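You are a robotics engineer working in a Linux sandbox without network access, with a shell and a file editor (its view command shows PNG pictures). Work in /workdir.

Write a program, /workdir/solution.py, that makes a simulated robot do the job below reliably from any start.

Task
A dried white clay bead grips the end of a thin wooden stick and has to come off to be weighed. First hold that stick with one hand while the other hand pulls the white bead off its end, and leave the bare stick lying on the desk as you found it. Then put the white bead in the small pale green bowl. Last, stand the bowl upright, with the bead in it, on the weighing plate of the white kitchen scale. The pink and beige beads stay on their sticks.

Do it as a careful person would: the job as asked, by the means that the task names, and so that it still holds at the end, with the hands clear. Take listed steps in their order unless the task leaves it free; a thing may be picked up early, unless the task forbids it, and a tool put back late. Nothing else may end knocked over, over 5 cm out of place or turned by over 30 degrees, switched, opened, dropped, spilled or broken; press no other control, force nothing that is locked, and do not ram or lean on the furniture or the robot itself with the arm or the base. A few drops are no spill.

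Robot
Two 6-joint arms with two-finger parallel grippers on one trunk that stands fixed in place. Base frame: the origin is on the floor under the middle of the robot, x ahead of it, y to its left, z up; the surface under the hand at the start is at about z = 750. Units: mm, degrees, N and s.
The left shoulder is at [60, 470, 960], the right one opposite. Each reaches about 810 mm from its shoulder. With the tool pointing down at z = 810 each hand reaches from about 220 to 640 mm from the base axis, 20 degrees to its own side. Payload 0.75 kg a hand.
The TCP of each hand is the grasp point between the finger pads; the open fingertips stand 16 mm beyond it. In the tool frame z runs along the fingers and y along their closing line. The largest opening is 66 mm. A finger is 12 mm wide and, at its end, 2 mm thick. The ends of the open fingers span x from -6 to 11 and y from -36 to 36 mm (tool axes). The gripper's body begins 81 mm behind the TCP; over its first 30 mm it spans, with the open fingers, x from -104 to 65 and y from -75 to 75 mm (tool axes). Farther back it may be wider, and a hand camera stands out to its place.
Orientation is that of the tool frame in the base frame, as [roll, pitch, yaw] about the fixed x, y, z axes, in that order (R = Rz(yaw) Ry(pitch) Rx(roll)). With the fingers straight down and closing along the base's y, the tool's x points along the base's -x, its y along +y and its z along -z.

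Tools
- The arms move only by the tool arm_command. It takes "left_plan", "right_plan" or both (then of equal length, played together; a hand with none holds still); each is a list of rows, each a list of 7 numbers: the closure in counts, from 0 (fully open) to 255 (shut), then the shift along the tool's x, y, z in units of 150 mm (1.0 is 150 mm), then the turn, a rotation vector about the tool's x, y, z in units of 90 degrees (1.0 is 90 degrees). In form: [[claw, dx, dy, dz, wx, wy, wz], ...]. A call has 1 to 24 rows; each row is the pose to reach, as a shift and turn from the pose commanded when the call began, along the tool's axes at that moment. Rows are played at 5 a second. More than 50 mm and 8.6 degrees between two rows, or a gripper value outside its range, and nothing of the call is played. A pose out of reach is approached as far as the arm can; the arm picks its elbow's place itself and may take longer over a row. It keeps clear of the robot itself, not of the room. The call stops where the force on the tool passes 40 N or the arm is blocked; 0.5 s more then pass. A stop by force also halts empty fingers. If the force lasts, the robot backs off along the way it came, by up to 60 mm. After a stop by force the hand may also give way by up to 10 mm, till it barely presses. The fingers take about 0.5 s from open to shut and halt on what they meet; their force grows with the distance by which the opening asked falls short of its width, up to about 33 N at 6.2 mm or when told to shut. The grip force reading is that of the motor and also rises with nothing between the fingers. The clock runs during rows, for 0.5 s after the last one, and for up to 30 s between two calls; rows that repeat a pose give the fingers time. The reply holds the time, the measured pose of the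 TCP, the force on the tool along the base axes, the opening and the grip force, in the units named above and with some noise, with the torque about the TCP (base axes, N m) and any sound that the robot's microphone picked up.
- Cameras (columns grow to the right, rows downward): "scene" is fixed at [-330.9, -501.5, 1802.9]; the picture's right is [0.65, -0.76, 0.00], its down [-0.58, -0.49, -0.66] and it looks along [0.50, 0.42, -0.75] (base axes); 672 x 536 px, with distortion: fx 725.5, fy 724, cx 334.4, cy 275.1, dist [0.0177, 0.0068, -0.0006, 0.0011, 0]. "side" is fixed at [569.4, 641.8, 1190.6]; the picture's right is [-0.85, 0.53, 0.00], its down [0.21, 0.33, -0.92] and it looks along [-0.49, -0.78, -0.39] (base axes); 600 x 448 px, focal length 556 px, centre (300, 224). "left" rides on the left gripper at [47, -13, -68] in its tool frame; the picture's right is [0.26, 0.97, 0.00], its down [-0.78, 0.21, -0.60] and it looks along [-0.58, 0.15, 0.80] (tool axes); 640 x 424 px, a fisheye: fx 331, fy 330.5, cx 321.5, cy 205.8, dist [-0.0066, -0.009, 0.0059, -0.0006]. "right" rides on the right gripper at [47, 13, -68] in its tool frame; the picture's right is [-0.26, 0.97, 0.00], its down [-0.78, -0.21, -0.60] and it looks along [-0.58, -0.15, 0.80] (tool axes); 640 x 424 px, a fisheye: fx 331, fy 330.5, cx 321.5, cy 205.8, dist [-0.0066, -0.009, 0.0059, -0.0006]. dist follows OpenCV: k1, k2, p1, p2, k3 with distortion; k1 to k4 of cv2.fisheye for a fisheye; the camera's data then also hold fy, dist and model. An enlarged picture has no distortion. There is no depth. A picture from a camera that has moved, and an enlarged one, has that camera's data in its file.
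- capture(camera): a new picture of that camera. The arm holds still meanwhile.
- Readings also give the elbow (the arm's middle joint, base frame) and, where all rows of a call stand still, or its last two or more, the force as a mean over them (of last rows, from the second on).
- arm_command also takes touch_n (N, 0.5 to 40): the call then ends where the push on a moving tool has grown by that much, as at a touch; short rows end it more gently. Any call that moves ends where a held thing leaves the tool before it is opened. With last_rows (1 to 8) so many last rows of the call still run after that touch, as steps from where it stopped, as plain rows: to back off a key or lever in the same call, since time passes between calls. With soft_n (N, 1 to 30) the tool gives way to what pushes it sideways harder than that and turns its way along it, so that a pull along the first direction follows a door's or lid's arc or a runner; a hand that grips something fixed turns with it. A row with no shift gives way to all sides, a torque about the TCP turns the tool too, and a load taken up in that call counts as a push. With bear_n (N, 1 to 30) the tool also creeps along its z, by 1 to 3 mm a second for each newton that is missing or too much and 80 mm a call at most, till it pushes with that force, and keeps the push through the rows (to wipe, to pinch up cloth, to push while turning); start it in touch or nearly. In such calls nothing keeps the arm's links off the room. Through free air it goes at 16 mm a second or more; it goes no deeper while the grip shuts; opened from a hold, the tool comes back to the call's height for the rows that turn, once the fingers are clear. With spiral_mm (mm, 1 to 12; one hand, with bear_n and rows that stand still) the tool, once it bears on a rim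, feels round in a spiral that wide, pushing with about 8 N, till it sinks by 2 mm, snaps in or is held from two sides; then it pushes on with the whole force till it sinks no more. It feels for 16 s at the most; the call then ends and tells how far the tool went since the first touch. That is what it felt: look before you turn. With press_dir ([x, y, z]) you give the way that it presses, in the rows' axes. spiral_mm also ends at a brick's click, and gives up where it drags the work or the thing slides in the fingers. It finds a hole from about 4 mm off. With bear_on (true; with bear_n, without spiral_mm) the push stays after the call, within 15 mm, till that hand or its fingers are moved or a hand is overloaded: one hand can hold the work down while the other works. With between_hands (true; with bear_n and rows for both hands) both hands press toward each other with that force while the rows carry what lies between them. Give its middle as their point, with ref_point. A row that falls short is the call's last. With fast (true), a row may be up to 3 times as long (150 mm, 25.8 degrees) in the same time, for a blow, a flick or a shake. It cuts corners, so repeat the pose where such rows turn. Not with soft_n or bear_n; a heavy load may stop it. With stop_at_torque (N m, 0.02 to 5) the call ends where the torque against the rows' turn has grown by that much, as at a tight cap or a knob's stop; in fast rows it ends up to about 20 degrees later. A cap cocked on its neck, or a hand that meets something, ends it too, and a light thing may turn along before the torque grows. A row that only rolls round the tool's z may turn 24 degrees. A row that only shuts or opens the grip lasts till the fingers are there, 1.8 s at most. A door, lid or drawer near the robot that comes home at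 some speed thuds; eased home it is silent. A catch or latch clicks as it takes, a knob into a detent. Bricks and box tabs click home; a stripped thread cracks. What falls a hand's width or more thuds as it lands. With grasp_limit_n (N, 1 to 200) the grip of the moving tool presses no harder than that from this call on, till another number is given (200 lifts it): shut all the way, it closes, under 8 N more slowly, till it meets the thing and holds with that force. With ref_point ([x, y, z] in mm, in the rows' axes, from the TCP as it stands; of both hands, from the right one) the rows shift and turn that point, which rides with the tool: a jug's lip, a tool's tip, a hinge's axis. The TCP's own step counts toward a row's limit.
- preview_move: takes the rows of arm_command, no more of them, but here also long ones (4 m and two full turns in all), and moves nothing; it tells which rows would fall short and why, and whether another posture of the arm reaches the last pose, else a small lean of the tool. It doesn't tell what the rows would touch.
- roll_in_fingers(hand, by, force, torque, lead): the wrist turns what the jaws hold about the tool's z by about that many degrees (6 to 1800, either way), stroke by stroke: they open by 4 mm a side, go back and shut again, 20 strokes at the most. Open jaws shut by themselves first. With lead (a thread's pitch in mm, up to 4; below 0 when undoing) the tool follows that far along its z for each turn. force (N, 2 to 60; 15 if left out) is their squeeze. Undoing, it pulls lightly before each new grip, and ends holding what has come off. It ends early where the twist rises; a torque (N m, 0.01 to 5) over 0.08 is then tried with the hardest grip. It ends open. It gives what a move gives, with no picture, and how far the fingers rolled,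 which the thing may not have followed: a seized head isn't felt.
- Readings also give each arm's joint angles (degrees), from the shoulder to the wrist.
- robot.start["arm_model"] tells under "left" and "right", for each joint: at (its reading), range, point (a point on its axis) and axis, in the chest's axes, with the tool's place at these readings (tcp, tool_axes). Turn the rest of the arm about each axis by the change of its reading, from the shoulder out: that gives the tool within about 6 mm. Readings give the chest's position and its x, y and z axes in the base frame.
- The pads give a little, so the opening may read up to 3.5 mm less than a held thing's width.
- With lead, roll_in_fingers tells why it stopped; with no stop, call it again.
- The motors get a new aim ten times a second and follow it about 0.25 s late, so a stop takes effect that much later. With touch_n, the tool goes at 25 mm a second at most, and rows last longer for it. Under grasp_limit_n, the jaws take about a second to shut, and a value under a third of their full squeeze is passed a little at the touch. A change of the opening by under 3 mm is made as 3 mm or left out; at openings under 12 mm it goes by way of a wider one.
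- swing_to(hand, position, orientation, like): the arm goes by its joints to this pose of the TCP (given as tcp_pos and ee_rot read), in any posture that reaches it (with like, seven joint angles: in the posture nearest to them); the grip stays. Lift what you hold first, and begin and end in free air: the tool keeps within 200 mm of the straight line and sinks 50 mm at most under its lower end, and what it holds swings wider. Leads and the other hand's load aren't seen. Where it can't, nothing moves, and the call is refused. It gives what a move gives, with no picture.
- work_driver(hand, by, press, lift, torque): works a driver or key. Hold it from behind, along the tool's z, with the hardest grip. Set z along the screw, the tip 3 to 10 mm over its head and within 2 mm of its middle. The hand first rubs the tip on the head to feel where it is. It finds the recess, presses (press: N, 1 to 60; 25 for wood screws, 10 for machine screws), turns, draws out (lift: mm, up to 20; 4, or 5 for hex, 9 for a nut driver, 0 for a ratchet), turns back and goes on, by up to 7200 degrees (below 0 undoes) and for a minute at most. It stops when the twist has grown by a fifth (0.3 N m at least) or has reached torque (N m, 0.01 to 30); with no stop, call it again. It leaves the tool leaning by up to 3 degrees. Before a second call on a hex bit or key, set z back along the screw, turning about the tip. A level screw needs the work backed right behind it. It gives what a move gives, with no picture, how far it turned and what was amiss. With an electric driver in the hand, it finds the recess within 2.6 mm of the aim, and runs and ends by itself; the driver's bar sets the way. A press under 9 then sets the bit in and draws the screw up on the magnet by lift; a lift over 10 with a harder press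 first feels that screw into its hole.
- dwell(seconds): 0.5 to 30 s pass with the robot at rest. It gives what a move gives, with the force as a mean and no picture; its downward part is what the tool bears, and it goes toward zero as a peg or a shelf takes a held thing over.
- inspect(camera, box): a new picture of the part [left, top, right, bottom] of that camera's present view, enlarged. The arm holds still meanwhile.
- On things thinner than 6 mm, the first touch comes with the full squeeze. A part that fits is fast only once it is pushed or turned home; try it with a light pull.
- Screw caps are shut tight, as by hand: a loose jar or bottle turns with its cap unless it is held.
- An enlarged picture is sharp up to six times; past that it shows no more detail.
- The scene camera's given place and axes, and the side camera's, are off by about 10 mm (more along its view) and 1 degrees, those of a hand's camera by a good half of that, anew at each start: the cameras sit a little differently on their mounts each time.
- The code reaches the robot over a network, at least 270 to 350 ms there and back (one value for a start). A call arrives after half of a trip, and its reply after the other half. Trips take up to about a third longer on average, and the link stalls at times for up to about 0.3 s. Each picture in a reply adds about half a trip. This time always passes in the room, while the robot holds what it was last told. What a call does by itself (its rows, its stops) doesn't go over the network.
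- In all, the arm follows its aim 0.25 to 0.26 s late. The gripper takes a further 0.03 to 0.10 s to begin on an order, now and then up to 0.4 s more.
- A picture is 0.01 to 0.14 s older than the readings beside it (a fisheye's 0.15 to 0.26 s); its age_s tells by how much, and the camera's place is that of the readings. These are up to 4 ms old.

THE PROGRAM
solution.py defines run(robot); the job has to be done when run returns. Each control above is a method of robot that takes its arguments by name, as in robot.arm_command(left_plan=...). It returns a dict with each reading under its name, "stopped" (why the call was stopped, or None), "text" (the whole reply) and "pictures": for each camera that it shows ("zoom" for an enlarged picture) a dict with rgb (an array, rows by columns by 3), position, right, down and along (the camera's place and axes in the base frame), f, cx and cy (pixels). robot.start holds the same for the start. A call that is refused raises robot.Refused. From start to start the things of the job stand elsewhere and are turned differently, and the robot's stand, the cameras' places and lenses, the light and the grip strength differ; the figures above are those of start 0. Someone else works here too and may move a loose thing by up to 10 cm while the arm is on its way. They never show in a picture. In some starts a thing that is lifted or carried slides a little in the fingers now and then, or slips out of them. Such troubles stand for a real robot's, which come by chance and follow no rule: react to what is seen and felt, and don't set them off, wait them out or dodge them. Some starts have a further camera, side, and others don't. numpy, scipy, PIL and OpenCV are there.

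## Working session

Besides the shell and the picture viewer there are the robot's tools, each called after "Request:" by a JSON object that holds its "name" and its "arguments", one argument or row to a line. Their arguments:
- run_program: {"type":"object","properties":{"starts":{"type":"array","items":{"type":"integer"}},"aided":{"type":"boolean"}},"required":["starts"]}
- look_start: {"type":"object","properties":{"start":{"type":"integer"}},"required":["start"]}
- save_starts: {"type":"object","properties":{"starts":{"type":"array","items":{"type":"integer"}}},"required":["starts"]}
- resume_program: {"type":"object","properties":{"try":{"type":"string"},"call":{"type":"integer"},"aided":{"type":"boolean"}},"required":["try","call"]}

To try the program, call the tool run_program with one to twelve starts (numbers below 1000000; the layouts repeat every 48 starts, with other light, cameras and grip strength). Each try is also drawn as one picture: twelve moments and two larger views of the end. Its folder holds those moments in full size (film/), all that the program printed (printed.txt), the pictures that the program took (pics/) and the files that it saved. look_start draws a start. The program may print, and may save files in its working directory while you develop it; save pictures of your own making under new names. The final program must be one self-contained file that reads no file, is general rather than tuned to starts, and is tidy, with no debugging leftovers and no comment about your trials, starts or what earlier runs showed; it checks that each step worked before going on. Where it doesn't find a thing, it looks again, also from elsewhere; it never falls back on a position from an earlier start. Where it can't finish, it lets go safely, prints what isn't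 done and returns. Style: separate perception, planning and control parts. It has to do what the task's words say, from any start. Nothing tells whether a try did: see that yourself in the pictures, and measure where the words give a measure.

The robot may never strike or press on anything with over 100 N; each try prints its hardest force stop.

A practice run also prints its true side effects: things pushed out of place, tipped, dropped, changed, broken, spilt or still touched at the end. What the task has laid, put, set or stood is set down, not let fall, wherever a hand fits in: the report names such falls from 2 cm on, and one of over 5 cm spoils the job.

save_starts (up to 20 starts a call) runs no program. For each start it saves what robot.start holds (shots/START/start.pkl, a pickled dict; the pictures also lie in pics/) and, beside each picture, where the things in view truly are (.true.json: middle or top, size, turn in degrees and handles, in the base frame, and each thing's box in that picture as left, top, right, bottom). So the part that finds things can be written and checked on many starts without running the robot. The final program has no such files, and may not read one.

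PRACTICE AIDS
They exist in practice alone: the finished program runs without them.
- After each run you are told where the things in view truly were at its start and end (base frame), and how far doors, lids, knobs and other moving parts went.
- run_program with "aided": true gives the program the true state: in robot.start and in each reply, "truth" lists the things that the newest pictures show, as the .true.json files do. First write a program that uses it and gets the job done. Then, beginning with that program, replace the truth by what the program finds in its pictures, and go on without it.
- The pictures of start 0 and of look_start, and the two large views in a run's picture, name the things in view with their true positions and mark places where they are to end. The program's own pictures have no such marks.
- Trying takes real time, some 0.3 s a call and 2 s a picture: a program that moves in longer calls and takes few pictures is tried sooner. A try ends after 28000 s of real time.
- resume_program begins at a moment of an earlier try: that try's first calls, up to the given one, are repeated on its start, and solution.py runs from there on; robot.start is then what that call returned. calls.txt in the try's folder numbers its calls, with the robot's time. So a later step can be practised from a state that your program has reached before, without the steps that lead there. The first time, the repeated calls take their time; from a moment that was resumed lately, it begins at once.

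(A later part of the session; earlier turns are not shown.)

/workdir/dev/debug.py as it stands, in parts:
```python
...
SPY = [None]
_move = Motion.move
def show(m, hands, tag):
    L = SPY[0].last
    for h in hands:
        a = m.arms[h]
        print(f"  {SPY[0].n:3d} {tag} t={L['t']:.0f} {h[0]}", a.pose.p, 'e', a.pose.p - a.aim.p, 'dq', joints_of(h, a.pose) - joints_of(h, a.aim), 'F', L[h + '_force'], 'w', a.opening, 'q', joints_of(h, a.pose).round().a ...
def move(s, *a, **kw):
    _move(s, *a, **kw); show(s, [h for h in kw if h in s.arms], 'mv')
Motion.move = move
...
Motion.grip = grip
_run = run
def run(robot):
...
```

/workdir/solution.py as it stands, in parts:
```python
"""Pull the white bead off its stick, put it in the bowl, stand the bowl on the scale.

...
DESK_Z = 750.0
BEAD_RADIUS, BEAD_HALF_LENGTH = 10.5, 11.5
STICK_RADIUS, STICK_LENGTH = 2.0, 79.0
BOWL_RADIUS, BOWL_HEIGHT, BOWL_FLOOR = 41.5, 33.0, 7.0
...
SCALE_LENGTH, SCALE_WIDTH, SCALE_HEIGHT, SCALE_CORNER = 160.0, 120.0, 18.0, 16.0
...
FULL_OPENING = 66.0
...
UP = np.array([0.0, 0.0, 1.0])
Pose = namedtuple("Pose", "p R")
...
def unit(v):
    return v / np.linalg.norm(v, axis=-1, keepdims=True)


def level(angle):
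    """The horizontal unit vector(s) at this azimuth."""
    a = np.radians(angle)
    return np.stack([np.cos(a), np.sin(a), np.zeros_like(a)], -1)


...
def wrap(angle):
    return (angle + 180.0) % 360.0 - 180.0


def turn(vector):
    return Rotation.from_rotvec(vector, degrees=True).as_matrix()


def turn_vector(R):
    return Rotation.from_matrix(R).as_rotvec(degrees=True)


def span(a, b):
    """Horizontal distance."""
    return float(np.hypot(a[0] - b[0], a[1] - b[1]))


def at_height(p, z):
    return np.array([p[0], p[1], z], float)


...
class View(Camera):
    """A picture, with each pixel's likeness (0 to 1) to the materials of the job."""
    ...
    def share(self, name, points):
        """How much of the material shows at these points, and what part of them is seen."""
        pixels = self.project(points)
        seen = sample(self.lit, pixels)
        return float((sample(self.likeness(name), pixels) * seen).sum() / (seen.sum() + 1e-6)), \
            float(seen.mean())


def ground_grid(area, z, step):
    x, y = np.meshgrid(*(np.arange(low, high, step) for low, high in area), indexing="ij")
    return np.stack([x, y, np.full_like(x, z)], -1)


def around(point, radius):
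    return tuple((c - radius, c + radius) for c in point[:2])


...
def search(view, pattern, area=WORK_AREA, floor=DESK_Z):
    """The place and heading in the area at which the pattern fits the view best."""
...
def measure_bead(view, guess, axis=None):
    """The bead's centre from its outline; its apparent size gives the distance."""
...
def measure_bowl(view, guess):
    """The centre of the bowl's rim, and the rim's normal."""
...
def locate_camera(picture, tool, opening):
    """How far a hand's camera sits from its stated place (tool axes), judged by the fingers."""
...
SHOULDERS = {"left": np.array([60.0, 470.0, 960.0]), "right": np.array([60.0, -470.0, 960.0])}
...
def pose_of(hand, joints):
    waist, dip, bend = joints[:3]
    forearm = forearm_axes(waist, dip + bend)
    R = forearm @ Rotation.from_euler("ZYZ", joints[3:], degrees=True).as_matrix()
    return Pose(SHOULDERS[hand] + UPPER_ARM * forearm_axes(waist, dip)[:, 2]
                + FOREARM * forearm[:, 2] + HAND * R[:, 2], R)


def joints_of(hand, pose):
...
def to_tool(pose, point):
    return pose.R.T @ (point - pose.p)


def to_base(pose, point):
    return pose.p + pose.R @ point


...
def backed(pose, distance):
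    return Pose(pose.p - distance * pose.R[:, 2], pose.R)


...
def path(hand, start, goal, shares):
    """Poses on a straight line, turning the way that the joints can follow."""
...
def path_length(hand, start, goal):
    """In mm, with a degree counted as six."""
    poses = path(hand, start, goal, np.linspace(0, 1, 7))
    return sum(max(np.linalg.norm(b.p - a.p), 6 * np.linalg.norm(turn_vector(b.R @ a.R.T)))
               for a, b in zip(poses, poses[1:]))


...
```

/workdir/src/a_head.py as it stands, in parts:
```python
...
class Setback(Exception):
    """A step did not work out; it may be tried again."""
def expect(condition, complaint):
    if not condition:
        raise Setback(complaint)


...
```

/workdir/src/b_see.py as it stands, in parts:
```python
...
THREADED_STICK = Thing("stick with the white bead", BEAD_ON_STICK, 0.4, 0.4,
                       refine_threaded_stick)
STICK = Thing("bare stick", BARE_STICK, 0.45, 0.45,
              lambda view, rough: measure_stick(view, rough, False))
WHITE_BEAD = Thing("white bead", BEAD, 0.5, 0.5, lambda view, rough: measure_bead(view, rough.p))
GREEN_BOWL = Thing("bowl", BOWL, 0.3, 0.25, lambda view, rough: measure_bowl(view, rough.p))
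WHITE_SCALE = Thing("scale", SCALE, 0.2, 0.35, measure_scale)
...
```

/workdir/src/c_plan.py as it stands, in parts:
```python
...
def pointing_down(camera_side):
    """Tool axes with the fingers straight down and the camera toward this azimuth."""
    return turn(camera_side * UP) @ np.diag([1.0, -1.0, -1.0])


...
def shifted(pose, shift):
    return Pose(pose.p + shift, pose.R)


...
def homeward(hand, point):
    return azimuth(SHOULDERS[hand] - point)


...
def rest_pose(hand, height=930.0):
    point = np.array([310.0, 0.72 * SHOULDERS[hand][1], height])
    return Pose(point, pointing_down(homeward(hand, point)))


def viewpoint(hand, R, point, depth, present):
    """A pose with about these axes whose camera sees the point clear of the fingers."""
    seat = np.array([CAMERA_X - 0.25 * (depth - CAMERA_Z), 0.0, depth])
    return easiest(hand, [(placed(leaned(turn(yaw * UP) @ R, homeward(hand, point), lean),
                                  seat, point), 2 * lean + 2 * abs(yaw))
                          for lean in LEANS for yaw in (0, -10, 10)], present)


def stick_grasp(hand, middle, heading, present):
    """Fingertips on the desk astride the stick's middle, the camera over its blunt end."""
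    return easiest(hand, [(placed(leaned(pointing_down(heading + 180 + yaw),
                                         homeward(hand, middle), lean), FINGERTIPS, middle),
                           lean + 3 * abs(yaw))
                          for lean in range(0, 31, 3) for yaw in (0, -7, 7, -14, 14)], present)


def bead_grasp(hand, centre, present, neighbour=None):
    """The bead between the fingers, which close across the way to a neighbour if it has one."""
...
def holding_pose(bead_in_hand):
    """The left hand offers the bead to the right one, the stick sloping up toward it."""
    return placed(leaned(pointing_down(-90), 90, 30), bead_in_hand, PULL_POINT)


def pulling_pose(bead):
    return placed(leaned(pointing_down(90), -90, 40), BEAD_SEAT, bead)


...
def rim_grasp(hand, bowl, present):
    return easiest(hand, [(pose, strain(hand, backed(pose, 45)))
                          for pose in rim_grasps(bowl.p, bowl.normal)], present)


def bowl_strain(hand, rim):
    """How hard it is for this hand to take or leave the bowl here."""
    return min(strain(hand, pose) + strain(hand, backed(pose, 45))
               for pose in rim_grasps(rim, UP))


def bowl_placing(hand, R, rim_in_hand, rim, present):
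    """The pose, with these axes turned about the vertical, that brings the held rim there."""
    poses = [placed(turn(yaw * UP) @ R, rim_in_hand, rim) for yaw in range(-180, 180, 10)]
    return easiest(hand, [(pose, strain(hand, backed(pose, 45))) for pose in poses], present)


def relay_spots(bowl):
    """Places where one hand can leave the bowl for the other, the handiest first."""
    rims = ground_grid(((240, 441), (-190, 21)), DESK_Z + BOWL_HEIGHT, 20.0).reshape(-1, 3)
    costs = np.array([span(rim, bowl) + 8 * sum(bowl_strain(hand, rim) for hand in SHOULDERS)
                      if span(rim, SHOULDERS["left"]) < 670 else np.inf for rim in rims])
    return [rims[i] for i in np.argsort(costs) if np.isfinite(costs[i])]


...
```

```bash
cd /workdir; cat > src/d_control.py <<'E'


# ======================================================================================
# Control
# ======================================================================================

# How far friction leaves each joint behind its command.
JOINT_LAG = np.array([0.1, 0.9, 0.4, 0.15, 0.25, 0.15])
ROW_SHIFT, ROW_TURN, MOST_ROWS = 49.0, 8.4, 24
BRISK, CAREFUL, GENTLE = 35.0, 20.0, 8.0


class Arm:
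    """One arm: its readings, the pose that it is meant to have and the one it was told."""

    def __init__(self, hand, start):
        self.hand = hand
        self.claw = 0.0
        self.read(start)
        self.forget_command()

    def read(self, reply):
        self.pose = Pose(np.array(reply[self.hand + "_tcp_pos"], float), Rotation.from_euler(
            "xyz", reply[self.hand + "_ee_rot"], degrees=True).as_matrix())
        self.opening = reply[self.hand + "_gripper_width"]

    def forget_command(self):
        self.aim = self.command = self.pose
        self.sense = np.zeros(6)

    def grips(self, least):
        """Whether the fingers were told to shut and something keeps them this far apart."""
        return self.claw == 255 and self.opening > least

    def commands_for(self, start, poses):
        """Commands that lead each joint by its lag, in the sense in which it is to turn."""
        before, commands = joints_of(self.hand, start), []
        for pose in poses:
            joints = joints_of(self.hand, pose)
            moves = np.abs(joints - before) > 0.04
            self.sense = np.where(moves, np.sign(joints - before), self.sense)
            before = np.where(moves, joints, before)
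            commands.append(pose_of(self.hand, joints + JOINT_LAG * self.sense))
        self.aim = poses[-1]
        return commands

    def absorb_error(self):
        """After a free move, count what is left of the error as an offset of the commands."""
        error = joints_of(self.hand, self.pose) - joints_of(self.hand, self.aim)
        self.command = pose_of(self.hand, joints_of(self.hand, self.command) + 0.7 * error)

    def rows_for(self, commands):
        R = self.command.R
        rows = [[float(x) for x in (self.claw, *to_tool(self.command, pose.p) / 150,
                                    *turn_vector(R.T @ pose.R) / 90)] for pose in commands]
        self.command = commands[-1]
        return rows


class Motion:
    """Moves the arms and works the grippers."""

    def __init__(self, robot):
        self.robot = robot
        self.arms = {hand: Arm(hand, robot.start) for hand in SHOULDERS}

    def move(self, goals, step=BRISK, within=None, touching=False):
        """Take each hand to its goal; with `within`, correct till it is that near."""
        for _ in range(4):
            starts = {hand: self.arms[hand].aim if touching else self.arms[hand].pose
                      for hand in goals}
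            length = max(path_length(hand, starts[hand], goals[hand]) for hand in goals)
            count = int(1.2 * length / step) + 2
            shares = 1 - (1 - np.arange(1, count + 1) / count) ** 1.5
            self.play({hand: self.arms[hand].commands_for(
                starts[hand], path(hand, starts[hand], goal, shares))
                for hand, goal in goals.items()})
            for hand in () if touching else goals:
                self.arms[hand].absorb_error()
            if within is None or all(np.linalg.norm(self.arms[hand].pose.p - goal.p) < within
                                     for hand, goal in goals.items()):
                return

    def rise(self, hand, height, step=BRISK):
        """Go straight up to this height, if the hand is below it."""
        pose = self.arms[hand].pose
        if pose.p[2] < height - 8:
            self.move({hand: Pose(at_height(pose.p, height), pose.R)}, step)

    def touch_down(self, hand, pose, press):
        """Sink to the pose and a little on, till something holds the hand up."""
        arm = self.arms[hand]
        for depth in press + np.arange(0.0, 13.0, 3.0):
            self.move({hand: shifted(pose, -depth * UP)}, GENTLE, touching=True)
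            if arm.pose.p[2] - arm.aim.p[2] > 2.5:
                return

    def relax(self, hand):
        """Stop pressing: command the pose that the hand has."""
        arm = self.arms[hand]
        arm.aim, arm.sense = arm.pose, np.zeros(6)
        self.play({hand: [arm.pose]})

    def grip(self, hand, opening):
        arm = self.arms[hand]
        arm.claw = 255 * (1 - opening / FULL_OPENING)
        self.play({hand: [arm.command] * 3})

    def play(self, commands):
        """Send the commands, split into rows and calls of the sizes that are allowed."""
        fine = {hand: [] for hand in commands}
        before = [self.arms[hand].command for hand in commands]
        for poses in zip(*commands.values()):
            twists = [turn_vector(b.R @ a.R.T) for a, b in zip(before, poses)]
            count = 1 + int(max(*(np.linalg.norm(twists, axis=1) / ROW_TURN),
                                *(np.linalg.norm(b.p - a.p) / ROW_SHIFT
                                  for a, b in zip(before, poses))))
            for hand, a, b, twist in zip(commands, before, poses, twists):
                fine[hand] += [Pose(a.p + t * (b.p - a.p), turn(t * twist) @ a.R)
                               for t in np.arange(1, count + 1) / count]
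            before = poses
        for first in range(0, len(fine[hand]), MOST_ROWS):
            reply = self.robot.arm_command(**{
                hand + "_plan": self.arms[hand].rows_for(poses[first:first + MOST_ROWS])
                for hand, poses in fine.items()})
            for arm in self.arms.values():
                arm.read(reply)
            if reply["stopped"]:
                for hand in commands:
                    self.arms[hand].forget_command()
                raise Setback("a move was stopped: %s" % reply["stopped"])


class Cameras:
    """Takes pictures; those of the hands' cameras are placed by the fingers they show."""

    def __init__(self, robot, arms):
        self.robot, self.arms = robot, arms
        pictures = robot.start["pictures"]
        self.fixed = [name for name in ("scene", "side") if name in pictures]
        self.shifts = {hand: locate_camera(pictures[hand], arm.pose, arm.opening)[0]
                       for hand, arm in arms.items()}

    def view(self, name):
        picture = self.robot.capture(camera=name)["pictures"][name]
        if name in self.arms:
            return View(picture, self.arms[name].pose.R @ self.shifts[name])
        return View(picture)
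E
cat > src/e_job.py <<'E'


# ======================================================================================
# The job
# ======================================================================================

TRAVEL_Z = 835.0
CARRY_GAP = 18.0
THIN, THICK = 0.6, 12.0
MOST_SETBACKS = 8
Held = namedtuple("Held", "seat R origin")


class Job:
    def __init__(self, robot):
        self.motion = Motion(robot)
        self.arms = self.motion.arms
        self.cameras = Cameras(robot, self.arms)
        self.steps = {"pull the white bead off its stick": self.pull_bead,
                      "lay the bare stick where it was": self.return_stick,
                      "put the bead in the bowl": self.put_bead,
                      "stand the bowl on the scale": self.weigh_bowl}
        self.done = set()
        self.seen = {}
        self.stick_home = None
        self.bead_in_left = None
        self.bowl_grip = {}

    def run(self):
        setbacks, moving = 0, True
        while self.left_to_do() and setbacks < MOST_SETBACKS:
            name = self.left_to_do()[0]
            try:
                self.steps[name]()
                self.done.add(self.steps[name])
            except Setback as setback:
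                setbacks += 1
                print("While trying to %s: %s." % (name, setback))
        self.finish()

    def left_to_do(self):
        return [name for name, step in self.steps.items() if step not in self.done]

    def finish(self):
        for name in self.left_to_do():
            print("Not done: %s." % name)
        for hand in self.arms:
            self.motion.rise(hand, TRAVEL_Z + 20)
        self.motion.move({hand: rest_pose(hand) for hand in self.arms})

    # ---- Finding things ------------------------------------------------------------

    def look(self, hand, thing, point, radius, floor=DESK_Z):
        sighting = sight(self.cameras.view(hand), thing, around(point, radius), floor)
        if sighting:
            self.seen[thing.name] = sighting
        return sighting

    def leads(self, thing):
        """Places to look: where the thing was, what the fixed cameras suggest, all over."""
        if thing.name in self.seen:
            yield self.seen[thing.name].p
        for camera in self.cameras.fixed:
            rough = search(self.cameras.view(camera), thing.pattern)
            if rough.score > 0.1:
                yield rough.p
        yield from ground_grid(((270, 480), (-300, 301)), DESK_Z, 150.0).reshape(-1, 3)

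    def find(self, hand, thing, camera_side=None):
        """Look over the thing with this hand's camera."""
        arm = self.arms[hand]
        self.make_room(hand)
        for point in self.leads(thing):
            R = pointing_down(homeward(hand, point) if camera_side is None else camera_side)
            try:
                pose = viewpoint(hand, R, point, 125.0, arm.pose)
            except Setback:
                continue
            self.motion.rise(hand, TRAVEL_Z)
            self.motion.move({hand: pose})
            sighting = self.look(hand, thing, point, 120)
            if sighting:
                return sighting
        raise Setback("the %s is not to be seen" % thing.name)

    def close_in(self, hand, thing, sighting, axes_for, depths, floor=DESK_Z):
        """Look from nearer and nearer; go on only while the thing stays where it was seen."""
        stage = 0
        for _ in range(len(depths) + 6):
            self.motion.move({hand: viewpoint(hand, axes_for(sighting), sighting.p,
                                              depths[stage], self.arms[hand].pose)})
            latest = self.look(hand, thing, sighting.p, 35 + depths[stage] / 2, floor)
            expect(latest, "the %s went out of sight" % thing.name)
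            change, sighting = span(latest.p, sighting.p), latest
            if change < 2.5 + depths[stage] / 10:
                stage += 1
            elif change > 15:
                stage = 0
            if stage == len(depths):
                return sighting
        raise Setback("the %s does not stay in one place" % thing.name)

    def make_room(self, hand):
        """Take the other hand to its own side."""
        other = OTHER[hand]
        goal = rest_pose(other)
        if span(self.arms[other].pose.p, goal.p) > 20:
            self.motion.rise(other, TRAVEL_Z)
            self.motion.move({other: goal})

    # ---- The stick -----------------------------------------------------------------

    def pick_stick(self, thing):
        arm, threaded = self.arms["left"], thing is THREADED_STICK

        def lying(stick):
            """The desk's point under the stick's middle, and the way that its point lies."""
            if threaded:
                return (stick.p + STICK_LENGTH / 2 * level(stick.heading) - BEAD_RADIUS * UP,
                        stick.heading)
            flip = 180 * (abs(wrap(stick.heading - self.stick_heading)) > 90)
            return at_height(stick.p, self.stick_home[0][2]), stick.heading + flip

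        def grasp(stick):
            return stick_grasp("left", *lying(stick), arm.pose)

        self.motion.grip("left", 40)
        stick = self.close_in("left", thing, self.find("left", thing),
                              lambda stick: grasp(stick).R, (70.0, 42.0))
        if self.stick_home is None:
            self.stick_home = lying(stick)
        pose = grasp(stick)
        self.motion.grip("left", 20)
        self.motion.move({"left": backed(pose, 14)}, CAREFUL, within=2)
        self.motion.touch_down("left", pose, 4)
        self.motion.grip("left", 0)
        self.bead_in_left = to_tool(arm.pose, stick.p)
        self.motion.move({"left": shifted(pose, 25 * UP)}, GENTLE)
        expect(arm.grips(THIN), "the fingers missed the stick")

    def pull_bead(self):
        left, right = self.arms["left"], self.arms["right"]
        if not left.grips(THIN):
            self.pick_stick(THREADED_STICK)
        self.motion.grip("right", 44)
        self.motion.rise("left", 800)
        self.motion.move({"left": holding_pose(self.bead_in_left),
                          "right": backed(pulling_pose(PULL_POINT), 130)}, within=5)
        self.stick_heading = 90.0
        expect(left.grips(THIN), "the stick slipped out of the fingers")
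        bead = measure_bead(self.cameras.view("left"), to_base(left.pose, self.bead_in_left))
        print("bead in left", self.bead_in_left, to_tool(left.pose, bead.p), bead.score)
        axis = unit(bead.p - to_base(left.pose, STICK_SEAT))
        bead = self.close_in("right", WHITE_BEAD, bead, lambda bead: pulling_pose(bead.p).R,
                             (70.0, 36.0, 22.0), PULL_POINT[2] - BEAD_RADIUS - 5)
        self.motion.move({"right": pulling_pose(bead.p)}, GENTLE, within=1.5)
        self.motion.grip("right", 0)
        expect(right.grips(THICK), "the fingers missed the bead")
        start, gap = right.aim, right.pose.p - left.pose.p
        for travel in (35, 65, 95):
            self.motion.move({"right": shifted(start, travel * axis)}, GENTLE, touching=True)
            if (right.pose.p - left.pose.p - gap) @ axis > 25:
                break
        else:
            raise Setback("the bead sits too tight")
        expect(right.grips(THICK) and left.grips(THIN), "a hand lost its hold in the pull")
        self.motion.move({"right": Pose(np.array([330.0, -230.0, TRAVEL_Z + 10]), right.aim.R)})

    def return_stick(self):
        arm = self.arms["left"]
        if not arm.grips(THIN):
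            self.pick_stick(STICK)
        middle, heading = self.stick_home
        pose = stick_grasp("left", middle, heading, arm.pose)
        self.motion.move({"left": shifted(pose, 50 * UP)})
        self.motion.move({"left": shifted(pose, 12 * UP)}, CAREFUL, within=3)
        expect(arm.grips(THIN), "the stick slipped out of the fingers")
        self.stick_heading = heading
        self.motion.touch_down("left", pose, 2)
        self.motion.relax("left")
        self.motion.grip("left", 14)
        self.motion.move({"left": shifted(pose, 25 * UP)}, GENTLE)
        self.motion.grip("left", FULL_OPENING)
        self.motion.move({"left": viewpoint("left", pose.R, middle, 110.0, arm.pose)})
        stick = self.look("left", STICK, middle, 60)
        print("stick", stick, self.stick_home)
        expect(stick and span(stick.p, middle) < 30
               and abs(wrap(2 * (stick.heading - heading))) / 2 < 18,
               "the stick does not lie as it did")

    # ---- The bead ------------------------------------------------------------------

    def put_bead(self):
        arm = self.arms["right"]
        expect(arm.grips(THICK), "the bead is lost")

        def over(bowl):
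            return bead_grasp("right", bowl.p + (BOWL_FLOOR + BEAD_RADIUS + 3 - BOWL_HEIGHT)
                              * bowl.normal, arm.pose)

        bowl = self.close_in("right", GREEN_BOWL, self.find("right", GREEN_BOWL),
                             lambda bowl: over(bowl).R, (70.0, 42.0))
        pose = over(bowl)
        self.motion.move({"right": shifted(pose, 30 * UP)}, CAREFUL, within=3)
        self.motion.move({"right": pose}, GENTLE)
        self.motion.grip("right", 30)
        self.motion.move({"right": shifted(pose, 45 * UP)}, CAREFUL)
        self.motion.grip("right", FULL_OPENING)
        self.motion.move({"right": viewpoint("right", pose.R, bowl.p, 90.0, arm.pose)})
        self.check_bowl("right", bowl.p, DESK_Z)

    def check_bowl(self, hand, rim, floor):
        view = self.cameras.view(hand)
        bowl = sight(view, GREEN_BOWL, around(rim, 60), floor)
        expect(bowl, "the bowl is not where it should be")
        self.seen[GREEN_BOWL.name] = bowl
        bead = sight(view, WHITE_BEAD, around(bowl.p, 25), bowl.p[2] - BOWL_HEIGHT + BOWL_FLOOR)
        print("bowl", bowl, "bead", bead)
        if not bead:
            self.done.discard(self.put_bead)
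        expect(bead, "the bead is not in the bowl")
        return bowl

    # ---- The bowl ------------------------------------------------------------------

    def pick_bowl(self, hand):
        arm = self.arms[hand]
        self.make_room(hand)
        self.motion.rise(hand, TRAVEL_Z)
        bowl = self.close_in(hand, GREEN_BOWL, self.seen[GREEN_BOWL.name],
                             lambda bowl: rim_grasp(hand, bowl, arm.pose).R, (110.0, 55.0))
        pose = rim_grasp(hand, bowl, arm.pose)
        self.motion.grip(hand, 22)
        self.motion.move({hand: backed(pose, 28)}, CAREFUL, within=2.5)
        latest = self.look(hand, GREEN_BOWL, bowl.p, 40)
        print("rim", bowl, latest)
        expect(latest and span(latest.p, bowl.p) < 7, "the bowl was moved")
        pose = rim_grasp(hand, latest, arm.pose)
        self.motion.move({hand: pose}, GENTLE, within=2)
        self.motion.grip(hand, 0)
        self.bowl_grip[hand] = Held(to_tool(arm.pose, latest.p), arm.pose.R, latest.p)
        self.motion.move({hand: shifted(arm.pose, CARRY_GAP * UP)}, GENTLE, within=3)
        held = measure_bowl(self.cameras.view(hand), to_base(arm.pose, self.bowl_grip[hand].seat))
        print("held", to_tool(arm.pose, held.p), self.bowl_grip[hand].seat, held.score, held.normal * 57, latest.normal * 57)

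    def carry_bowl(self, hand, spot):
        """Stand the held bowl on this point of the desk or the scale."""
        arm, grip = self.arms[hand], self.bowl_grip[hand]
        rim = at_height(spot, grip.origin[2] + spot[2] - DESK_Z)
        pose = bowl_placing(hand, grip.R, grip.seat, rim, arm.pose)
        way = at_height(pose.p - arm.pose.p, 0)
        if spot[2] > DESK_Z and np.linalg.norm(way) > 150:
            near = pose.p - 150 * unit(way)
            self.motion.move({hand: Pose(at_height(near, arm.aim.p[2]), pose.R)}, CAREFUL)
        self.motion.rise(hand, pose.p[2] + CARRY_GAP, CAREFUL)
        self.motion.move({hand: shifted(pose, CARRY_GAP * UP)}, CAREFUL, within=3)
        held = measure_bowl(self.cameras.view(hand), to_base(arm.pose, grip.seat))
        print("held", to_tool(arm.pose, held.p), grip.seat, held.score, held.normal * 57)
        self.cameras.view("scene")
        self.motion.touch_down(hand, pose, 1)
        self.motion.relax(hand)
        self.motion.grip(hand, 18)
        del self.bowl_grip[hand]
        self.motion.move({hand: backed(arm.pose, 40)}, GENTLE)
        self.motion.grip(hand, FULL_OPENING)
        self.motion.move({hand: viewpoint(hand, pose.R, rim, 125.0, arm.pose)})
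        return self.check_bowl(hand, rim, spot[2])

    def relay_spot(self, bowl):
        spots = relay_spots(bowl.p)
        view = self.cameras.view("right")
        for rim in spots:
            ground = ground_grid(around(rim, 55), DESK_Z, 4.0).reshape(-1, 3)
            desk, seen = view.share("desk", ground)
            print("spot", rim, round(desk, 2), round(seen, 2))
            if span(rim, self.stick_home[0]) > 100:
                return at_height(rim, DESK_Z)
        raise Setback("there is no free place to hand the bowl over")

    def weigh_bowl(self):
        bowl = self.seen[GREEN_BOWL.name]
        if bowl_strain("left", bowl.p) > 8:
            spot = self.relay_spot(bowl)
            self.pick_bowl("right")
            self.carry_bowl("right", spot)
        scale = self.find("left", WHITE_SCALE)
        print("scale", scale)
        self.pick_bowl("left")
        bowl = self.carry_bowl("left", at_height(scale.p, DESK_Z + SCALE_HEIGHT))
        print("scale", self.look("left", WHITE_SCALE, scale.p, 60))


def run(robot):
    Job(robot).run()
E
python3 - <<'E'
d=open('/workdir/dev/debug.py').read()
d=d.replace('''def move(s, *a, **kw):
    _move(s, *a, **kw); show(s, [h for h in kw if h in s.arms], 'mv')''','''def move(s, goals, *a, **kw):
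    _move(s, goals, *a, **kw); show(s, goals, 'mv')''')
d=d.replace('''_run = run''','''_sight = sight
def sight(view, thing, area, floor=DESK_Z):
    r = search(view, thing.pattern, area, floor); f = _sight(view, thing, area, floor)
    if f: print(f"  {SPY[0].n:3d} see {thing.name}", f.p, 'h %.1f fit %.2f out %.2f' % (f.heading, r.score, f.score), f.normal[:2] * 57)
    else:
        g = thing.refine(view, r); print(f"  {SPY[0].n:3d} MISS {thing.name}", r.p, g.p, 'fit %.2f out %.2f' % (r.score, g.score))
    return f
_run = run''')
open('/workdir/dev/debug.py','w').write(d)
E
cat > mk.sh <<'E'
#!/bin/bash
# mk.sh [debug]
cd /workdir
if [ "$1" = debug ]; then cat src/*.py dev/debug.py $2 > solution.py; else cat src/*.py > solution.py; fi
python3 -c "import solution" && wc -l solution.py; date
E
chmod +x mk.sh; ./mk.sh debug
```

```text
1137 solution.py
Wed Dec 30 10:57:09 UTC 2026
```

Request:
{"name": "run_program", "arguments": {
  "starts": [0]
}}

```text
start 0: the program ran to its end; ended at 196 s after 119 calls; force stops 0; side effects: none; picture: runs/008_start0/film.png
truly, at the start (base frame, mm): white bead stick middle [333.0, -14.0, 756.0], turned -90.0 degrees; white clay bead middle [296.0, -29.0, 760.0], turned -90.0 degrees; bead bowl top [319.0, -279.0, 757.0], turned 56.0 degrees; bead bowl middle [319.0, -279.0, 767.0], turned 56.0 degrees; kitchen scale pan top [328.0, 200.0, 768.0], turned -90.0 degrees; tablet next key middle [557.0, -368.0, 852.0], slid to -0.0 (shut 0.0, open 1.0); tablet back key middle [545.0, -356.0, 827.0], slid to -0.0 (shut 0.0, open 1.0); tablet power key middle [527.0, -337.0, 787.0], slid to -0.0 (shut 0.0, open 1.0); white tablet middle [608.0, -294.0, 818.0], turned -136.0 degrees; tablet holder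 middle [611.0, -297.0, 817.0], turned to 0.1 degrees (shut 0.0, open -45.0); pointed clay offcut middle [485.0, -29.0, 755.0]; kitchen scale tare button middle [247.0, 161.0, 769.0], slid to -0.0 (shut 0.0, open 2.0); tablet case stand middle [624.0, -311.0, 794.0], turned to 0.0 degrees (shut 0.0, open -40.0); clay trimming middle [455.0, -94.0, 754.0], turned -90.0 degrees; kitchen scale middle [310.0, 200.0, 759.0], turned -90.0 degrees; lamp head middle [652.0, -190.0, 1115.0], turned to 15.0 degrees (shut 0.0, open 30.0)
truly, at the end (base frame, mm): white bead stick middle [331.0, -15.0, 752.0], turned -69.0 degrees; white clay bead middle [344.0, 201.0, 785.0], turned 91.0 degrees; bead bowl top [333.0, 196.0, 775.0], turned 65.0 degrees; bead bowl middle [333.0, 196.0, 785.0], turned 65.0 degrees; kitchen scale pan top [328.0, 200.0, 768.0], turned -90.0 degrees; kitchen scale middle [310.0, 200.0, 759.0], turned -90.0 degrees; blue clay ball middle [465.0, 235.0, 769.0]; kitchen scale tare button middle [247.0, 161.0, 769.0], slid to -0.0 (shut 0.0, open 2.0); clear clay roller middle [495.0, 363.0, 762.0], turned -89.0 degrees; clear rolling paddle middle [465.0, 445.0, 767.0], turned -94.0 degrees; tablet back key middle [545.0, -356.0, 827.0], slid to -0.0 (shut 0.0, open 1.0); tablet power key middle [527.0, -337.0, 787.0], slid to -0.0 (shut 0.0, open 1.0); tablet next key middle [557.0, -368.0, 852.0], slid to -0.0 (shut 0.0, open 1.0); white work tile middle [495.0, 260.0, 753.0], turned -88.0 degrees; pink clay ball middle [530.0, 295.0, 768.0]; large display base middle [500.0, -510.0, 802.0], turned -90.0 degrees
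truly, parts that move: tablet next key slides from 0 (shut) to 1 (open) mm: -0 at the start, -0 to -0 on the way, -0 at the end; tablet back key slides from 0 (shut) to 1 (open) mm: -0 at the start, -0 to -0 on the way, -0 at the end; tablet power key slides from 0 (shut) to 1 (open) mm: -0 at the start, -0 to -0 on the way, -0 at the end; tablet holder turns from 0 (shut) to -45 (open) degrees: 0.1 at the start, 0.1 to 0.1 on the way, 0.1 at the end; kitchen scale tare button slides from 0 (shut) to 2 (open) mm: -0 at the start, -0 to -0 on the way, -0 at the end; tablet case stand turns from 0 (shut) to -40 (open) degrees: 0 at the start, 0 to 0 on the way, 0 at the end; lamp head turns from 0 (shut) to 30 (open) degrees: 15 at the start, 15 to 15 on the way, 15 at the end; turntable plate turns from 0 (shut) to 360 (open) degrees: -0 at the start, -0 to -0 on the way, -0 at the end
))
   98 mv t=163 l [ 274.2 -106.4  786.6] e [-0.6  0.5 -0.2] dq [-0.   0.1 -0.1 -0.1  0.4 -0.4] F [-7.6, 20.7, 3.4] w 22.4 q [-68 -26  50  -5  48 -76]
   99 grip left (0,) w 4.5 g 33.4
  102 mv t=169 l [ 274.7 -109.2  805.3] e [ 0.5 -2.1  0.5] dq [ 0.   0.2 -0.4 -0.1 -0.2 -0.5] F [1.9, -4.9, -7.4] w 4.5 q [-68 -27  49  -5  50 -77]
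held [  3.3 -37.2  15.2] [  3.  -38.   16.1] 0.4111111111111111 [-0.5  2.8 56.9] [-0.4  1.6 57. ]
  104 mv t=173 l [307.8  89.2 810. ] e [-1.  -1.9  5.2] dq [ 0.1 -0.8  0.5 -1.7 -0.4  1.6] F [8.8, -11.3, -7.8] w 4.2 q [-51 -53  98 -25  32 -32]
  105 mv t=174 l [307.7  89.3 824.4] e [-0.1  0.1  1.6] dq [ 0.1 -0.2 -0.1 -0.3  0.4  0.1] F [-0.4, -0.8, -10.5] w 4.5 q [-51 -55  97 -24  34 -34]
  106 mv t=177 l [334.1 237.1 825.1] e [ 0.1 -1.9  2.3] dq [ 0.3 -0.2  0.  -1.7  0.2  1.8] F [5.8, -4.0, -8.3] w 4.5 q [-31 -66 115 -32  34  -5]
held [  3.6 -36.4  14.5] [  3.  -38.   16.1] 0.26666666666666666 [-0.2  2.5 56.9]
  109 mv t=180 l [335.5 238.2 805.5] e [ 1.5 -0.8  1.7] dq [ 0.2 -0.1 -0.2 -0.5  0.2  0.5] F [2.5, -0.6, 5.6] w 4.5 q [-31 -63 116 -34  31  -3]
  110 mv t=181 l [335.1 238.5 802.3] e [ 1.1 -0.5  1.5] dq [ 0.2 -0.2 -0.  -0.6  0.1  0.6] F [-0.2, 1.7, 7.8] w 4.5 q [-31 -62 116 -35  31  -2]
  111 mv t=182 l [336.  237.6 802. ] e [ 2.  -1.4  4.2] dq [ 0.2 -0.5 -0.1 -0.7  0.2  0.9] F [0.2, 2.2, 13.4] w 4.5 q [-31 -62 116 -35  30  -1]
  113 grip left (18,) w 18.2 g 0.1
  114 mv t=188 l [336.  250.5 840.6] e [ 0.  -0.4  0.6] dq [-0.  -0.1 -0.1 -0.1  0.1  0.1] F [8.7, -6.1, -7.5] w 18.2 q [-29 -69 116 -30  37  -6]
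  115 grip left (66.0,) w 66.1 g 0.1
  116 mv t=191 l [332.  241.8 921.2] e [1.8 2.5 1.1] dq [ 0.5 -0.2  0.  -0.1  0.1  0.5] F [0.0, -0.3, -9.6] w 66.1 q [-31 -79 110 -21  51 -19]
  117 see bowl [334.6 195.6 801.6] h 0.0 fit 0.69 out 0.66 [-0.  0.]
  117 see white bead [345.3 199.9 788.5] h 0.0 fit 0.85 out 0.85 [0. 0.]
bowl Sighting(p=array([334.6, 195.6, 801.6]), heading=0.0, score=0.6555555555555556, normal=array([-0.,  0.,  1.])) bead Sighting(p=array([345.3, 199.9, 788.5]), heading=0.0, score=0.8472222222222222, normal=array([0., 0., 1.]))
  118 MISS scale [295.3 197.8 768. ] [294.1 198.4 766.7] fit 0.12 out 0.58
scale None
  119 mv t=195 l [310.  335.3 930.7] e [ 0.  -3.1  0.7] dq [-0.4  0.1 -0.3 -0.2  0.1 -0.5] F [11.3, -5.8, -2.1] w 66.1 q [-28 -87 114   0  63   0]
  119 mv t=195 r [ 308.3 -339.3  930.2] e [-1.7 -0.9  0.2] dq [ 0.1 -0.2  0.2 -0.1  0.2  0.4] F [-11.1, -6.6, -4.6] w 65.5 q [ 28 -87 114   0  63   0]
```

```bash
cd /workdir; cut -c1-175 runs/008_start0/printed.txt | sed 's/dq \[[^]]*\]//' | head -112
```

```text
    1 grip left (40,) w 40.0 g 0.0
    2 mv t=4 r [ 311.6 -339.4  930.5] e [ 1.6 -1.   0.5]  F [13.2, 6.1, 0.3] w 66.1 q [ 28 -87 114   0  63   0]
    4 mv t=10 l [307.3   0.7 879.9] e [-1.6  1.1 -3.6]  F [-4.7, 10.1, 1.3] w 40.0 q [-62 -38  52   0  77   0]
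    5 see stick with the white bead [297.6 -33.5 758.4] h 22.3 fit 0.83 out 0.89 [0. 0.]
    6 mv t=16 l [311.5 -31.3 829.3] e [ 2.4 -2.5  0.9]  F [-11.4, 22.6, 1.1] w 40.0 q [-63 -28  43   0  75 -85]
    7 see stick with the white bead [294.9 -35.3 759.7] h 22.8 fit 0.83 out 1.00 [0. 0.]
    8 mv t=20 l [310.8 -27.3 802.9] e [-2.   0.5  1.2]  F [1.9, -3.6, 4.0] w 40.0 q [-63 -27  45   0  72 -86]
    9 see stick with the white bead [294.8 -34.5 759.4] h 22.6 fit 0.83 out 1.00 [0. 0.]
   10 grip left (20,) w 19.9 g 0.1
   11 mv t=26 l [334.9 -18.8 780.5] e [ 0.6 -0.8  1.6]  F [-10.4, 19.8, 4.0] w 19.9 q [-61 -24  44   0  70 -83]
   12 mv t=27 l [336.2 -17.4 766. ] e [1.9 0.6 5.1]  F [-0.3, 0.3, 12.6] w 19.3 q [-60 -23  45   0  68 -83]
   13 grip left (0,) w 2.5 g 33.1
   14 mv t=31 l [334.7 -15.1 782.6] e [ 0.4  2.9 -7.3]  F [0.0, 1.5, -8.0] w 2.5 q [-60 -24  45   0  70 -83]
   15 grip right (44,) w 44.0 g 0.1
   16 mv t=34 l [334.8 -16.5 798.6] e [ 0.  -0.7 -1.4]  F [6.5, -11.4, -7.5] w 2.5 q [-60 -26  44   0  72 -83]
   18 mv t=41 l [352.2  42.1 803.4] e [-0.2  0.1  2.2]  F [-10.2, 9.9, 2.1] w 2.5 q [ -48  -45   87  -41   31 -106]
   18 mv t=41 r [348.5 -90.5 918.9] e [-1.5  0.1 -1.9]  F [1.7, 4.2, -6.1] w 44.0 q [ 41 -64  97  49  40  97]
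bead in left [44.8  2.4  6.5] [46.8 -0.6  8.1] 0.5555555555555556
   20 mv t=43 r [355.  -59.4 864.9] e [ 2.3 -2.3 -0.6]  F [-9.7, -10.6, 3.9] w 44.0 q [ 44 -55  94  56  34  90]
   21 see white bead [345.5   4.6 810.4] h 0.0 fit 0.91 out 1.00 [0. 0.]
   22 mv t=45 r [346.1 -48.1 857.4] e [0.6 1.8 1.4]  F [3.6, 2.0, 5.2] w 44.0 q [ 46 -54  94  58  31  89]
   23 see white bead [346.    4.6 812.8] h 0.0 fit 0.90 out 1.00 [0. 0.]
   24 mv t=47 r [345.  -35.9 827.6] e [-1.  -1.3  0.8]  F [-8.8, -12.5, 6.1] w 44.0 q [ 47 -48  92  62  30  86]
   25 see white bead [343.8   5.  813.2] h 0.0 fit 0.90 out 1.00 [0. 0.]
   26 mv t=48 r [343.6 -28.6 814.4] e [-0.2 -0.7  0.1]  F [-8.9, -11.2, 5.1] w 44.0 q [ 48 -46  92  65  28  83]
   27 see white bead [343.1   5.  813.9] h 0.0 fit 0.90 out 1.00 [0. 0.]
   28 mv t=51 r [342.3  -1.2 816.7] e [-0.8  0.8 -0.4]  F [-9.1, -13.0, 5.0] w 44.0 q [ 50 -44  86  60  28  90]
   29 grip right (0,) w 18.2 g 33.4
   30 mv t=55 r [342.  -30.  833.4] e [-1.5  1.5 -2.6]  F [9.5, 13.0, -7.9] w 18.2 q [ 48 -49  92  61  30  88]
   31 mv t=58 r [ 332.  -225.5  845.3] e [2.  4.5 0.3]  F [10.8, 5.7, -7.5] w 18.2 q [ 23 -67 121  69  40  56]
   32 mv t=62 l [336.4 -18.4 819.1] e [ 2.1 -0.4  4.2]  F [-11.0, 21.7, 1.3] w 2.5 q [-61 -27  43   0  74 -84]
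   33 mv t=63 l [333.5 -19.2 777. ] e [-0.8 -1.2  0.1]  F [1.8, -4.4, 4.4] w 2.5 q [-61 -24  45   0  69 -83]
   34 mv t=65 l [333.5 -18.3 765.9] e [-0.8 -0.3  3. ]  F [-8.9, 17.6, 7.6] w 2.5 q [-61 -23  45   0  68 -83]
   36 grip left (14,) w 13.7 g 0.0
   37 mv t=70 l [334.  -16.  782.3] e [-0.3  2.  -7.6]  F [-1.1, 0.2, -8.9] w 13.7 q [-61 -24  44   0  71 -83]
   38 grip left (66.0,) w 65.5 g 0.1
   39 mv t=73 l [334.3 -16.8 856.1] e [ 0.8  1.6 -2.8]  F [0.4, 0.4, -8.0] w 65.5 q [-61 -30  41   0  80 -83]
   40 see bare stick [331.3 -21.  752. ] h 22.2 fit 0.72 out 0.72 [0. 0.]
stick Sighting(p=array([331.3, -21. , 752. ]), heading=np.float64(22.233177989623968), score=0.719429612159729, normal=array([0., 0., 1.])) (array([331.2, -19.3, 748.9]), np.f
   41 mv t=77 l [308.1 335.3 931.6] e [-1.9 -3.1  1.6]  F [11.3, -6.4, -1.4] w 65.5 q [-28 -88 115  -1  62   0]
   44 mv t=85 r [ 324.5 -260.6  908.4] e [-0.5 -1.8  0.4]  F [13.1, 9.6, -3.2] w 18.2 q [ 38 -75 105   0  61   0]
   45 see bowl [ 324.5 -278.3  783. ] h 0.0 fit 0.75 out 1.00 [-1.5  0.6]
   46 mv t=87 r [ 334.1 -270.3  851.7] e [-0.5  0.7 -1.3]  F [2.4, 2.8, 7.0] w 18.2 q [ 36 -69 109   0  49   0]
   47 see bowl [ 321.6 -278.3  782.6] h 0.0 fit 0.71 out 0.83 [-0.1  0.4]
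   48 mv t=89 r [ 336.8 -267.2  825.1] e [-0.6 -0.4  0.5]  F [3.7, 2.1, 6.3] w 18.2 q [ 36 -65 110   0  45   0]
   49 see bowl [ 320.6 -278.2  781.8] h 0.0 fit 0.66 out 0.67 [-0.5  0.2]
   50 mv t=91 r [ 323.2 -276.6  807.1] e [-0.1 -0.4  0.8]  F [3.2, 2.1, 6.0] w 18.2 q [ 36 -64 114   0  40   0]
   51 mv t=93 r [ 323.8 -275.2  777.2] e [0.5 1.  0.9]  F [3.4, 2.8, 6.0] w 18.2 q [ 37 -59 114   0  35   0]
   52 grip right (30,) w 30.2 g 0.1
   53 mv t=96 r [ 322.4 -275.7  820.5] e [-0.9  0.5 -0.8]  F [-2.0, -1.4, -10.4] w 30.2 q [ 37 -66 113   0  43   0]
   54 grip right (66.0,) w 66.1 g 0.0
   55 mv t=99 r [ 324.5 -275.7  869.5] e [-2.1 -2.  -2.3]  F [-1.0, -0.4, -10.5] w 66.1 q [ 36 -73 111   0  52   0]
   56 see bowl [ 321.9 -278.   783.1] h 0.0 fit 0.70 out 1.00 [-1.2  0.3]
   56 see white bead [ 335.9 -274.4  768.6] h 0.0 fit 0.83 out 0.93 [0. 0.]
bowl Sighting(p=array([ 321.9, -278. ,  783.1]), heading=0.0, score=1.0, normal=array([-0.,  0.,  1.])) bead Sighting(p=array([ 335.9, -274.4,  768.6]), heading=0.0, score=0.9
spot [ 280. -150.  783.] 0.98 0.92
   58 mv t=105 r [ 350.6 -291.3  889. ] e [0.3 1.  0.5]  F [-15.4, -5.6, -0.3] w 66.1 q [ 24 -67 100  15  68 -44]
   59 see bowl [ 321.6 -283.   779.7] h 0.0 fit 0.68 out 1.00 [-0.8  0.8]
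   60 mv t=108 r [ 343.1 -277.2  832.6] e [-0.7 -0.5  0.4]  F [3.0, 1.1, 5.8] w 66.1 q [ 26 -60 103  16  58 -44]
   61 see bowl [ 320.5 -281.6  779.4] h 0.0 fit 0.68 out 0.91 [-1.   0.1]
   62 grip right (22,) w 22.1 g 0.0
   63 mv t=111 r [ 366.9 -303.1  811.3] e [2.1 0.5 0.6]  F [-13.8, -4.2, 2.5] w 22.1 q [ 21 -56 101  16  57 -49]
   64 see bowl [ 318.  -284.1  778.4] h 0.0 fit 0.62 out 0.74 [-1.1  0.1]
rim Sighting(p=array([ 320.5, -281.6,  779.4]), heading=0.0, score=0.9111111111111111, normal=array([-0.,  0.,  1.])) Sighting(p=array([ 318. , -284.1,  778.4]), heading=0.0, 
   65 mv t=114 r [ 356.5 -301.2  783. ] e [ 1.2  0.7 -0. ]  F [5.0, -0.2, 5.8] w 22.1 q [ 22 -54 104  17  51 -50]
   66 grip right (0,) w 3.1 g 33.1
   67 mv t=117 r [ 354.1 -300.1  799.7] e [-1.8  0.8 -0.9]  F [-1.9, -0.9, -10.3] w 2.8 q [ 22 -56 104  17  54 -50]
held [ 2.9 36.9 14.2] [ 4.5 38.2 16. ] 0.7 [ 1.6 -0.  57. ] [-1.1  0.1 57. ]
   70 mv t=122 r [ 321.4 -154.2  799.7] e [ 0.1 -1.4 -0.9]  F [-11.5, -11.9, 3.3] w 2.8 q [ 44 -47  86  16  61 -45]
held [ 2.9 37.  14.2] [ 4.5 38.2 16. ] 0.6666666666666666 [ 1.3  1.  57. ]
   73 mv t=125 r [ 320.8 -151.2  782.1] e [-0.5  1.6  0.5]  F [5.6, 3.1, 7.3] w 2.8 q [ 44 -44  87  17  59 -46]
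   74 mv t=126 r [ 320.9 -151.1  781.9] e [-0.4  1.7  3.3]  F [0.0, -2.8, 10.6] w 2.8 q [ 44 -44  87  17  58 -46]
   76 grip right (18,) w 17.9 g 0.0
   77 mv t=131 r [ 330.9 -152.9  818.6] e [-1.3  0.2 -1.9]  F [-2.1, -1.2, -8.9] w 17.9 q [ 43 -48  84  16  64 -46]
   78 grip right (66.0,) w 65.5 g 0.0
   79 mv t=135 r [ 316.3 -157.5  895.3] e [ 0.8  1.4 -2.6]  F [1.5, -0.4, -7.9] w 65.5 q [ 44 -58  84  15  74 -42]
   80 see bowl [ 283.6 -145.4  779.4] h 0.0 fit 0.70 out 1.00 [-0.8  0.6]
   80 see white bead [ 288.8 -129.6  761.2] h 0.0 fit 0.79 out 0.99 [0. 0.]
bowl Sighting(p=array([ 283.6, -145.4,  779.4]), heading=0.0, score=1.0, normal=array([-0.,  0.,  1.])) bead Sighting(p=array([ 288.8, -129.6,  761.2]), heading=0.0, score=0.9
   81 mv t=138 r [ 308.7 -337.4  933.7] e [-1.3  1.   3.7]  F [12.3, 6.9, 1.4] w 65.5 q [ 28 -88 114   0  63   0]
   83 mv t=141 l [339.5 230.  894.6] e [-1.6  1.2  1.6]  F [-9.5, 8.9, -1.2] w 65.5 q [-41 -69 100   0  59   0]
   84 see scale [331.3 197.8 766.3] h 1.0 fit 0.32 out 0.59 [0. 0.]
scale Sighting(p=array([331.3, 197.8, 766.3]), heading=np.float64(0.9997977487397128), score=0.5916666666666667, normal=array([0., 0., 1.]))
   85 mv t=146 l [ 285.  -107.2  876.5] e [ 0.4  3.1 -7.2]  F [-10.9, 24.9, -1.3] w 65.5 q [-67 -30  38  -7  65 -65]
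   86 see bowl [ 279.5 -149.   785.3] h 0.0 fit 0.64 out 0.80 [-0.3  0.3]
   87 mv t=148 l [ 293.2 -125.1  835. ] e [ 2.5 -0.2 -1.1]  F [2.3, -3.2, 3.9] w 65.5 q [-67 -27  43  -5  52 -75]
   88 see bowl [ 277.8 -149.2  784.4] h 0.0 fit 0.62 out 0.73 [-0.7  0.7]
   89 grip left (22,) w 22.4 g 0.1
   93 mv t=156 l [271.9 -98.9 813.6] e [-0.2  0.2 -0.5]  F [5.1, -15.3, -6.3] w 22.4 q [-68 -30  52  -4  50 -76]
   94 see bowl [ 278.7 -148.1  784.2] h 0.0 fit 0.56 out 0.61 [-0.4  1.6]
rim Sighting(p=array([ 277.8, -149.2,  784.4]), heading=0.0, score=0.7333333333333333, normal=array([-0.,  0.,  1.])) Sighting(p=array([ 278.7, -148.1,  784.2]), heading=0.0, 
   98 mv t=163 l [ 274.2 -106.4  786.6] e [-0.6  0.5 -0.2]  F [-7.6, 20.7, 3.4] w 22.4 q [-68 -26  50  -5  48 -76]
   99 grip left (0,) w 4.5 g 33.4
  102 mv t=169 l [ 274.7 -109.2  805.3] e [ 0.5 -2.1  0.5]  F [1.9, -4.9, -7.4] w 4.5 q [-68 -27  49  -5  50 -77]
held [  3.3 -37.2  15.2] [  3.  -38.   16.1] 0.4111111111111111 [-0.5  2.8 56.9] [-0.4  1.6 57. ]
  104 mv t=173 l [307.8  89.2 810. ] e [-1.  -1.9  5.2]  F [8.8, -11.3, -7.8] w 4.2 q [-51 -53  98 -25  32 -32]
  105 mv t=174 l [307.7  89.3 824.4] e [-0.1  0.1  1.6]  F [-0.4, -0.8, -10.5] w 4.5 q [-51 -55  97 -24  34 -34]
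  106 mv t=177 l [334.1 237.1 825.1] e [ 0.1 -1.9  2.3]  F [5.8, -4.0, -8.3] w 4.5 q [-31 -66 115 -32  34  -5]
held [  3.6 -36.4  14.5] [  3.  -38.   16.1] 0.26666666666666666 [-0.2  2.5 56.9]
  109 mv t=180 l [335.5 238.2 805.5] e [ 1.5 -0.8  1.7]  F [2.5, -0.6, 5.6] w 4.5 q [-31 -63 116 -34  31  -3]
  110 mv t=181 l [335.1 238.5 802.3] e [ 1.1 -0.5  1.5]  F [-0.2, 1.7, 7.8] w 4.5 q [-31 -62 116 -35  31  -2]
  111 mv t=182 l [336.  237.6 802. ] e [ 2.  -1.4  4.2]  F [0.2, 2.2, 13.4] w 4.5 q [-31 -62 116 -35  30  -1]
  113 grip left (18,) w 18.2 g 0.1
  114 mv t=188 l [336.  250.5 840.6] e [ 0.  -0.4  0.6]  F [8.7, -6.1, -7.5] w 18.2 q [-29 -69 116 -30  37  -6]
  115 grip left (66.0,) w 66.1 g 0.1
  116 mv t=191 l [332.  241.8 921.2] e [1.8 2.5 1.1]  F [0.0, -0.3, -9.6] w 66.1 q [-31 -79 110 -21  51 -19]
  117 see bowl [334.6 195.6 801.6] h 0.0 fit 0.69 out 0.66 [-0.  0.]
  117 see white bead [345.3 199.9 788.5] h 0.0 fit 0.85 out 0.85 [0. 0.]
bowl Sighting(p=array([334.6, 195.6, 801.6]), heading=0.0, score=0.6555555555555556, normal=array([-0.,  0.,  1.])) bead Sighting(p=array([345.3, 199.9, 788.5]), heading=0.0, 
  118 MISS scale [295.3 197.8 768. ] [294.1 198.4 766.7] fit 0.12 out 0.58
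scale None
  119 mv t=195 l [310.  335.3 930.7] e [ 0.  -3.1  0.7]  F [11.3, -5.8, -2.1] w 66.1 q [-28 -87 114   0  63   0]
```

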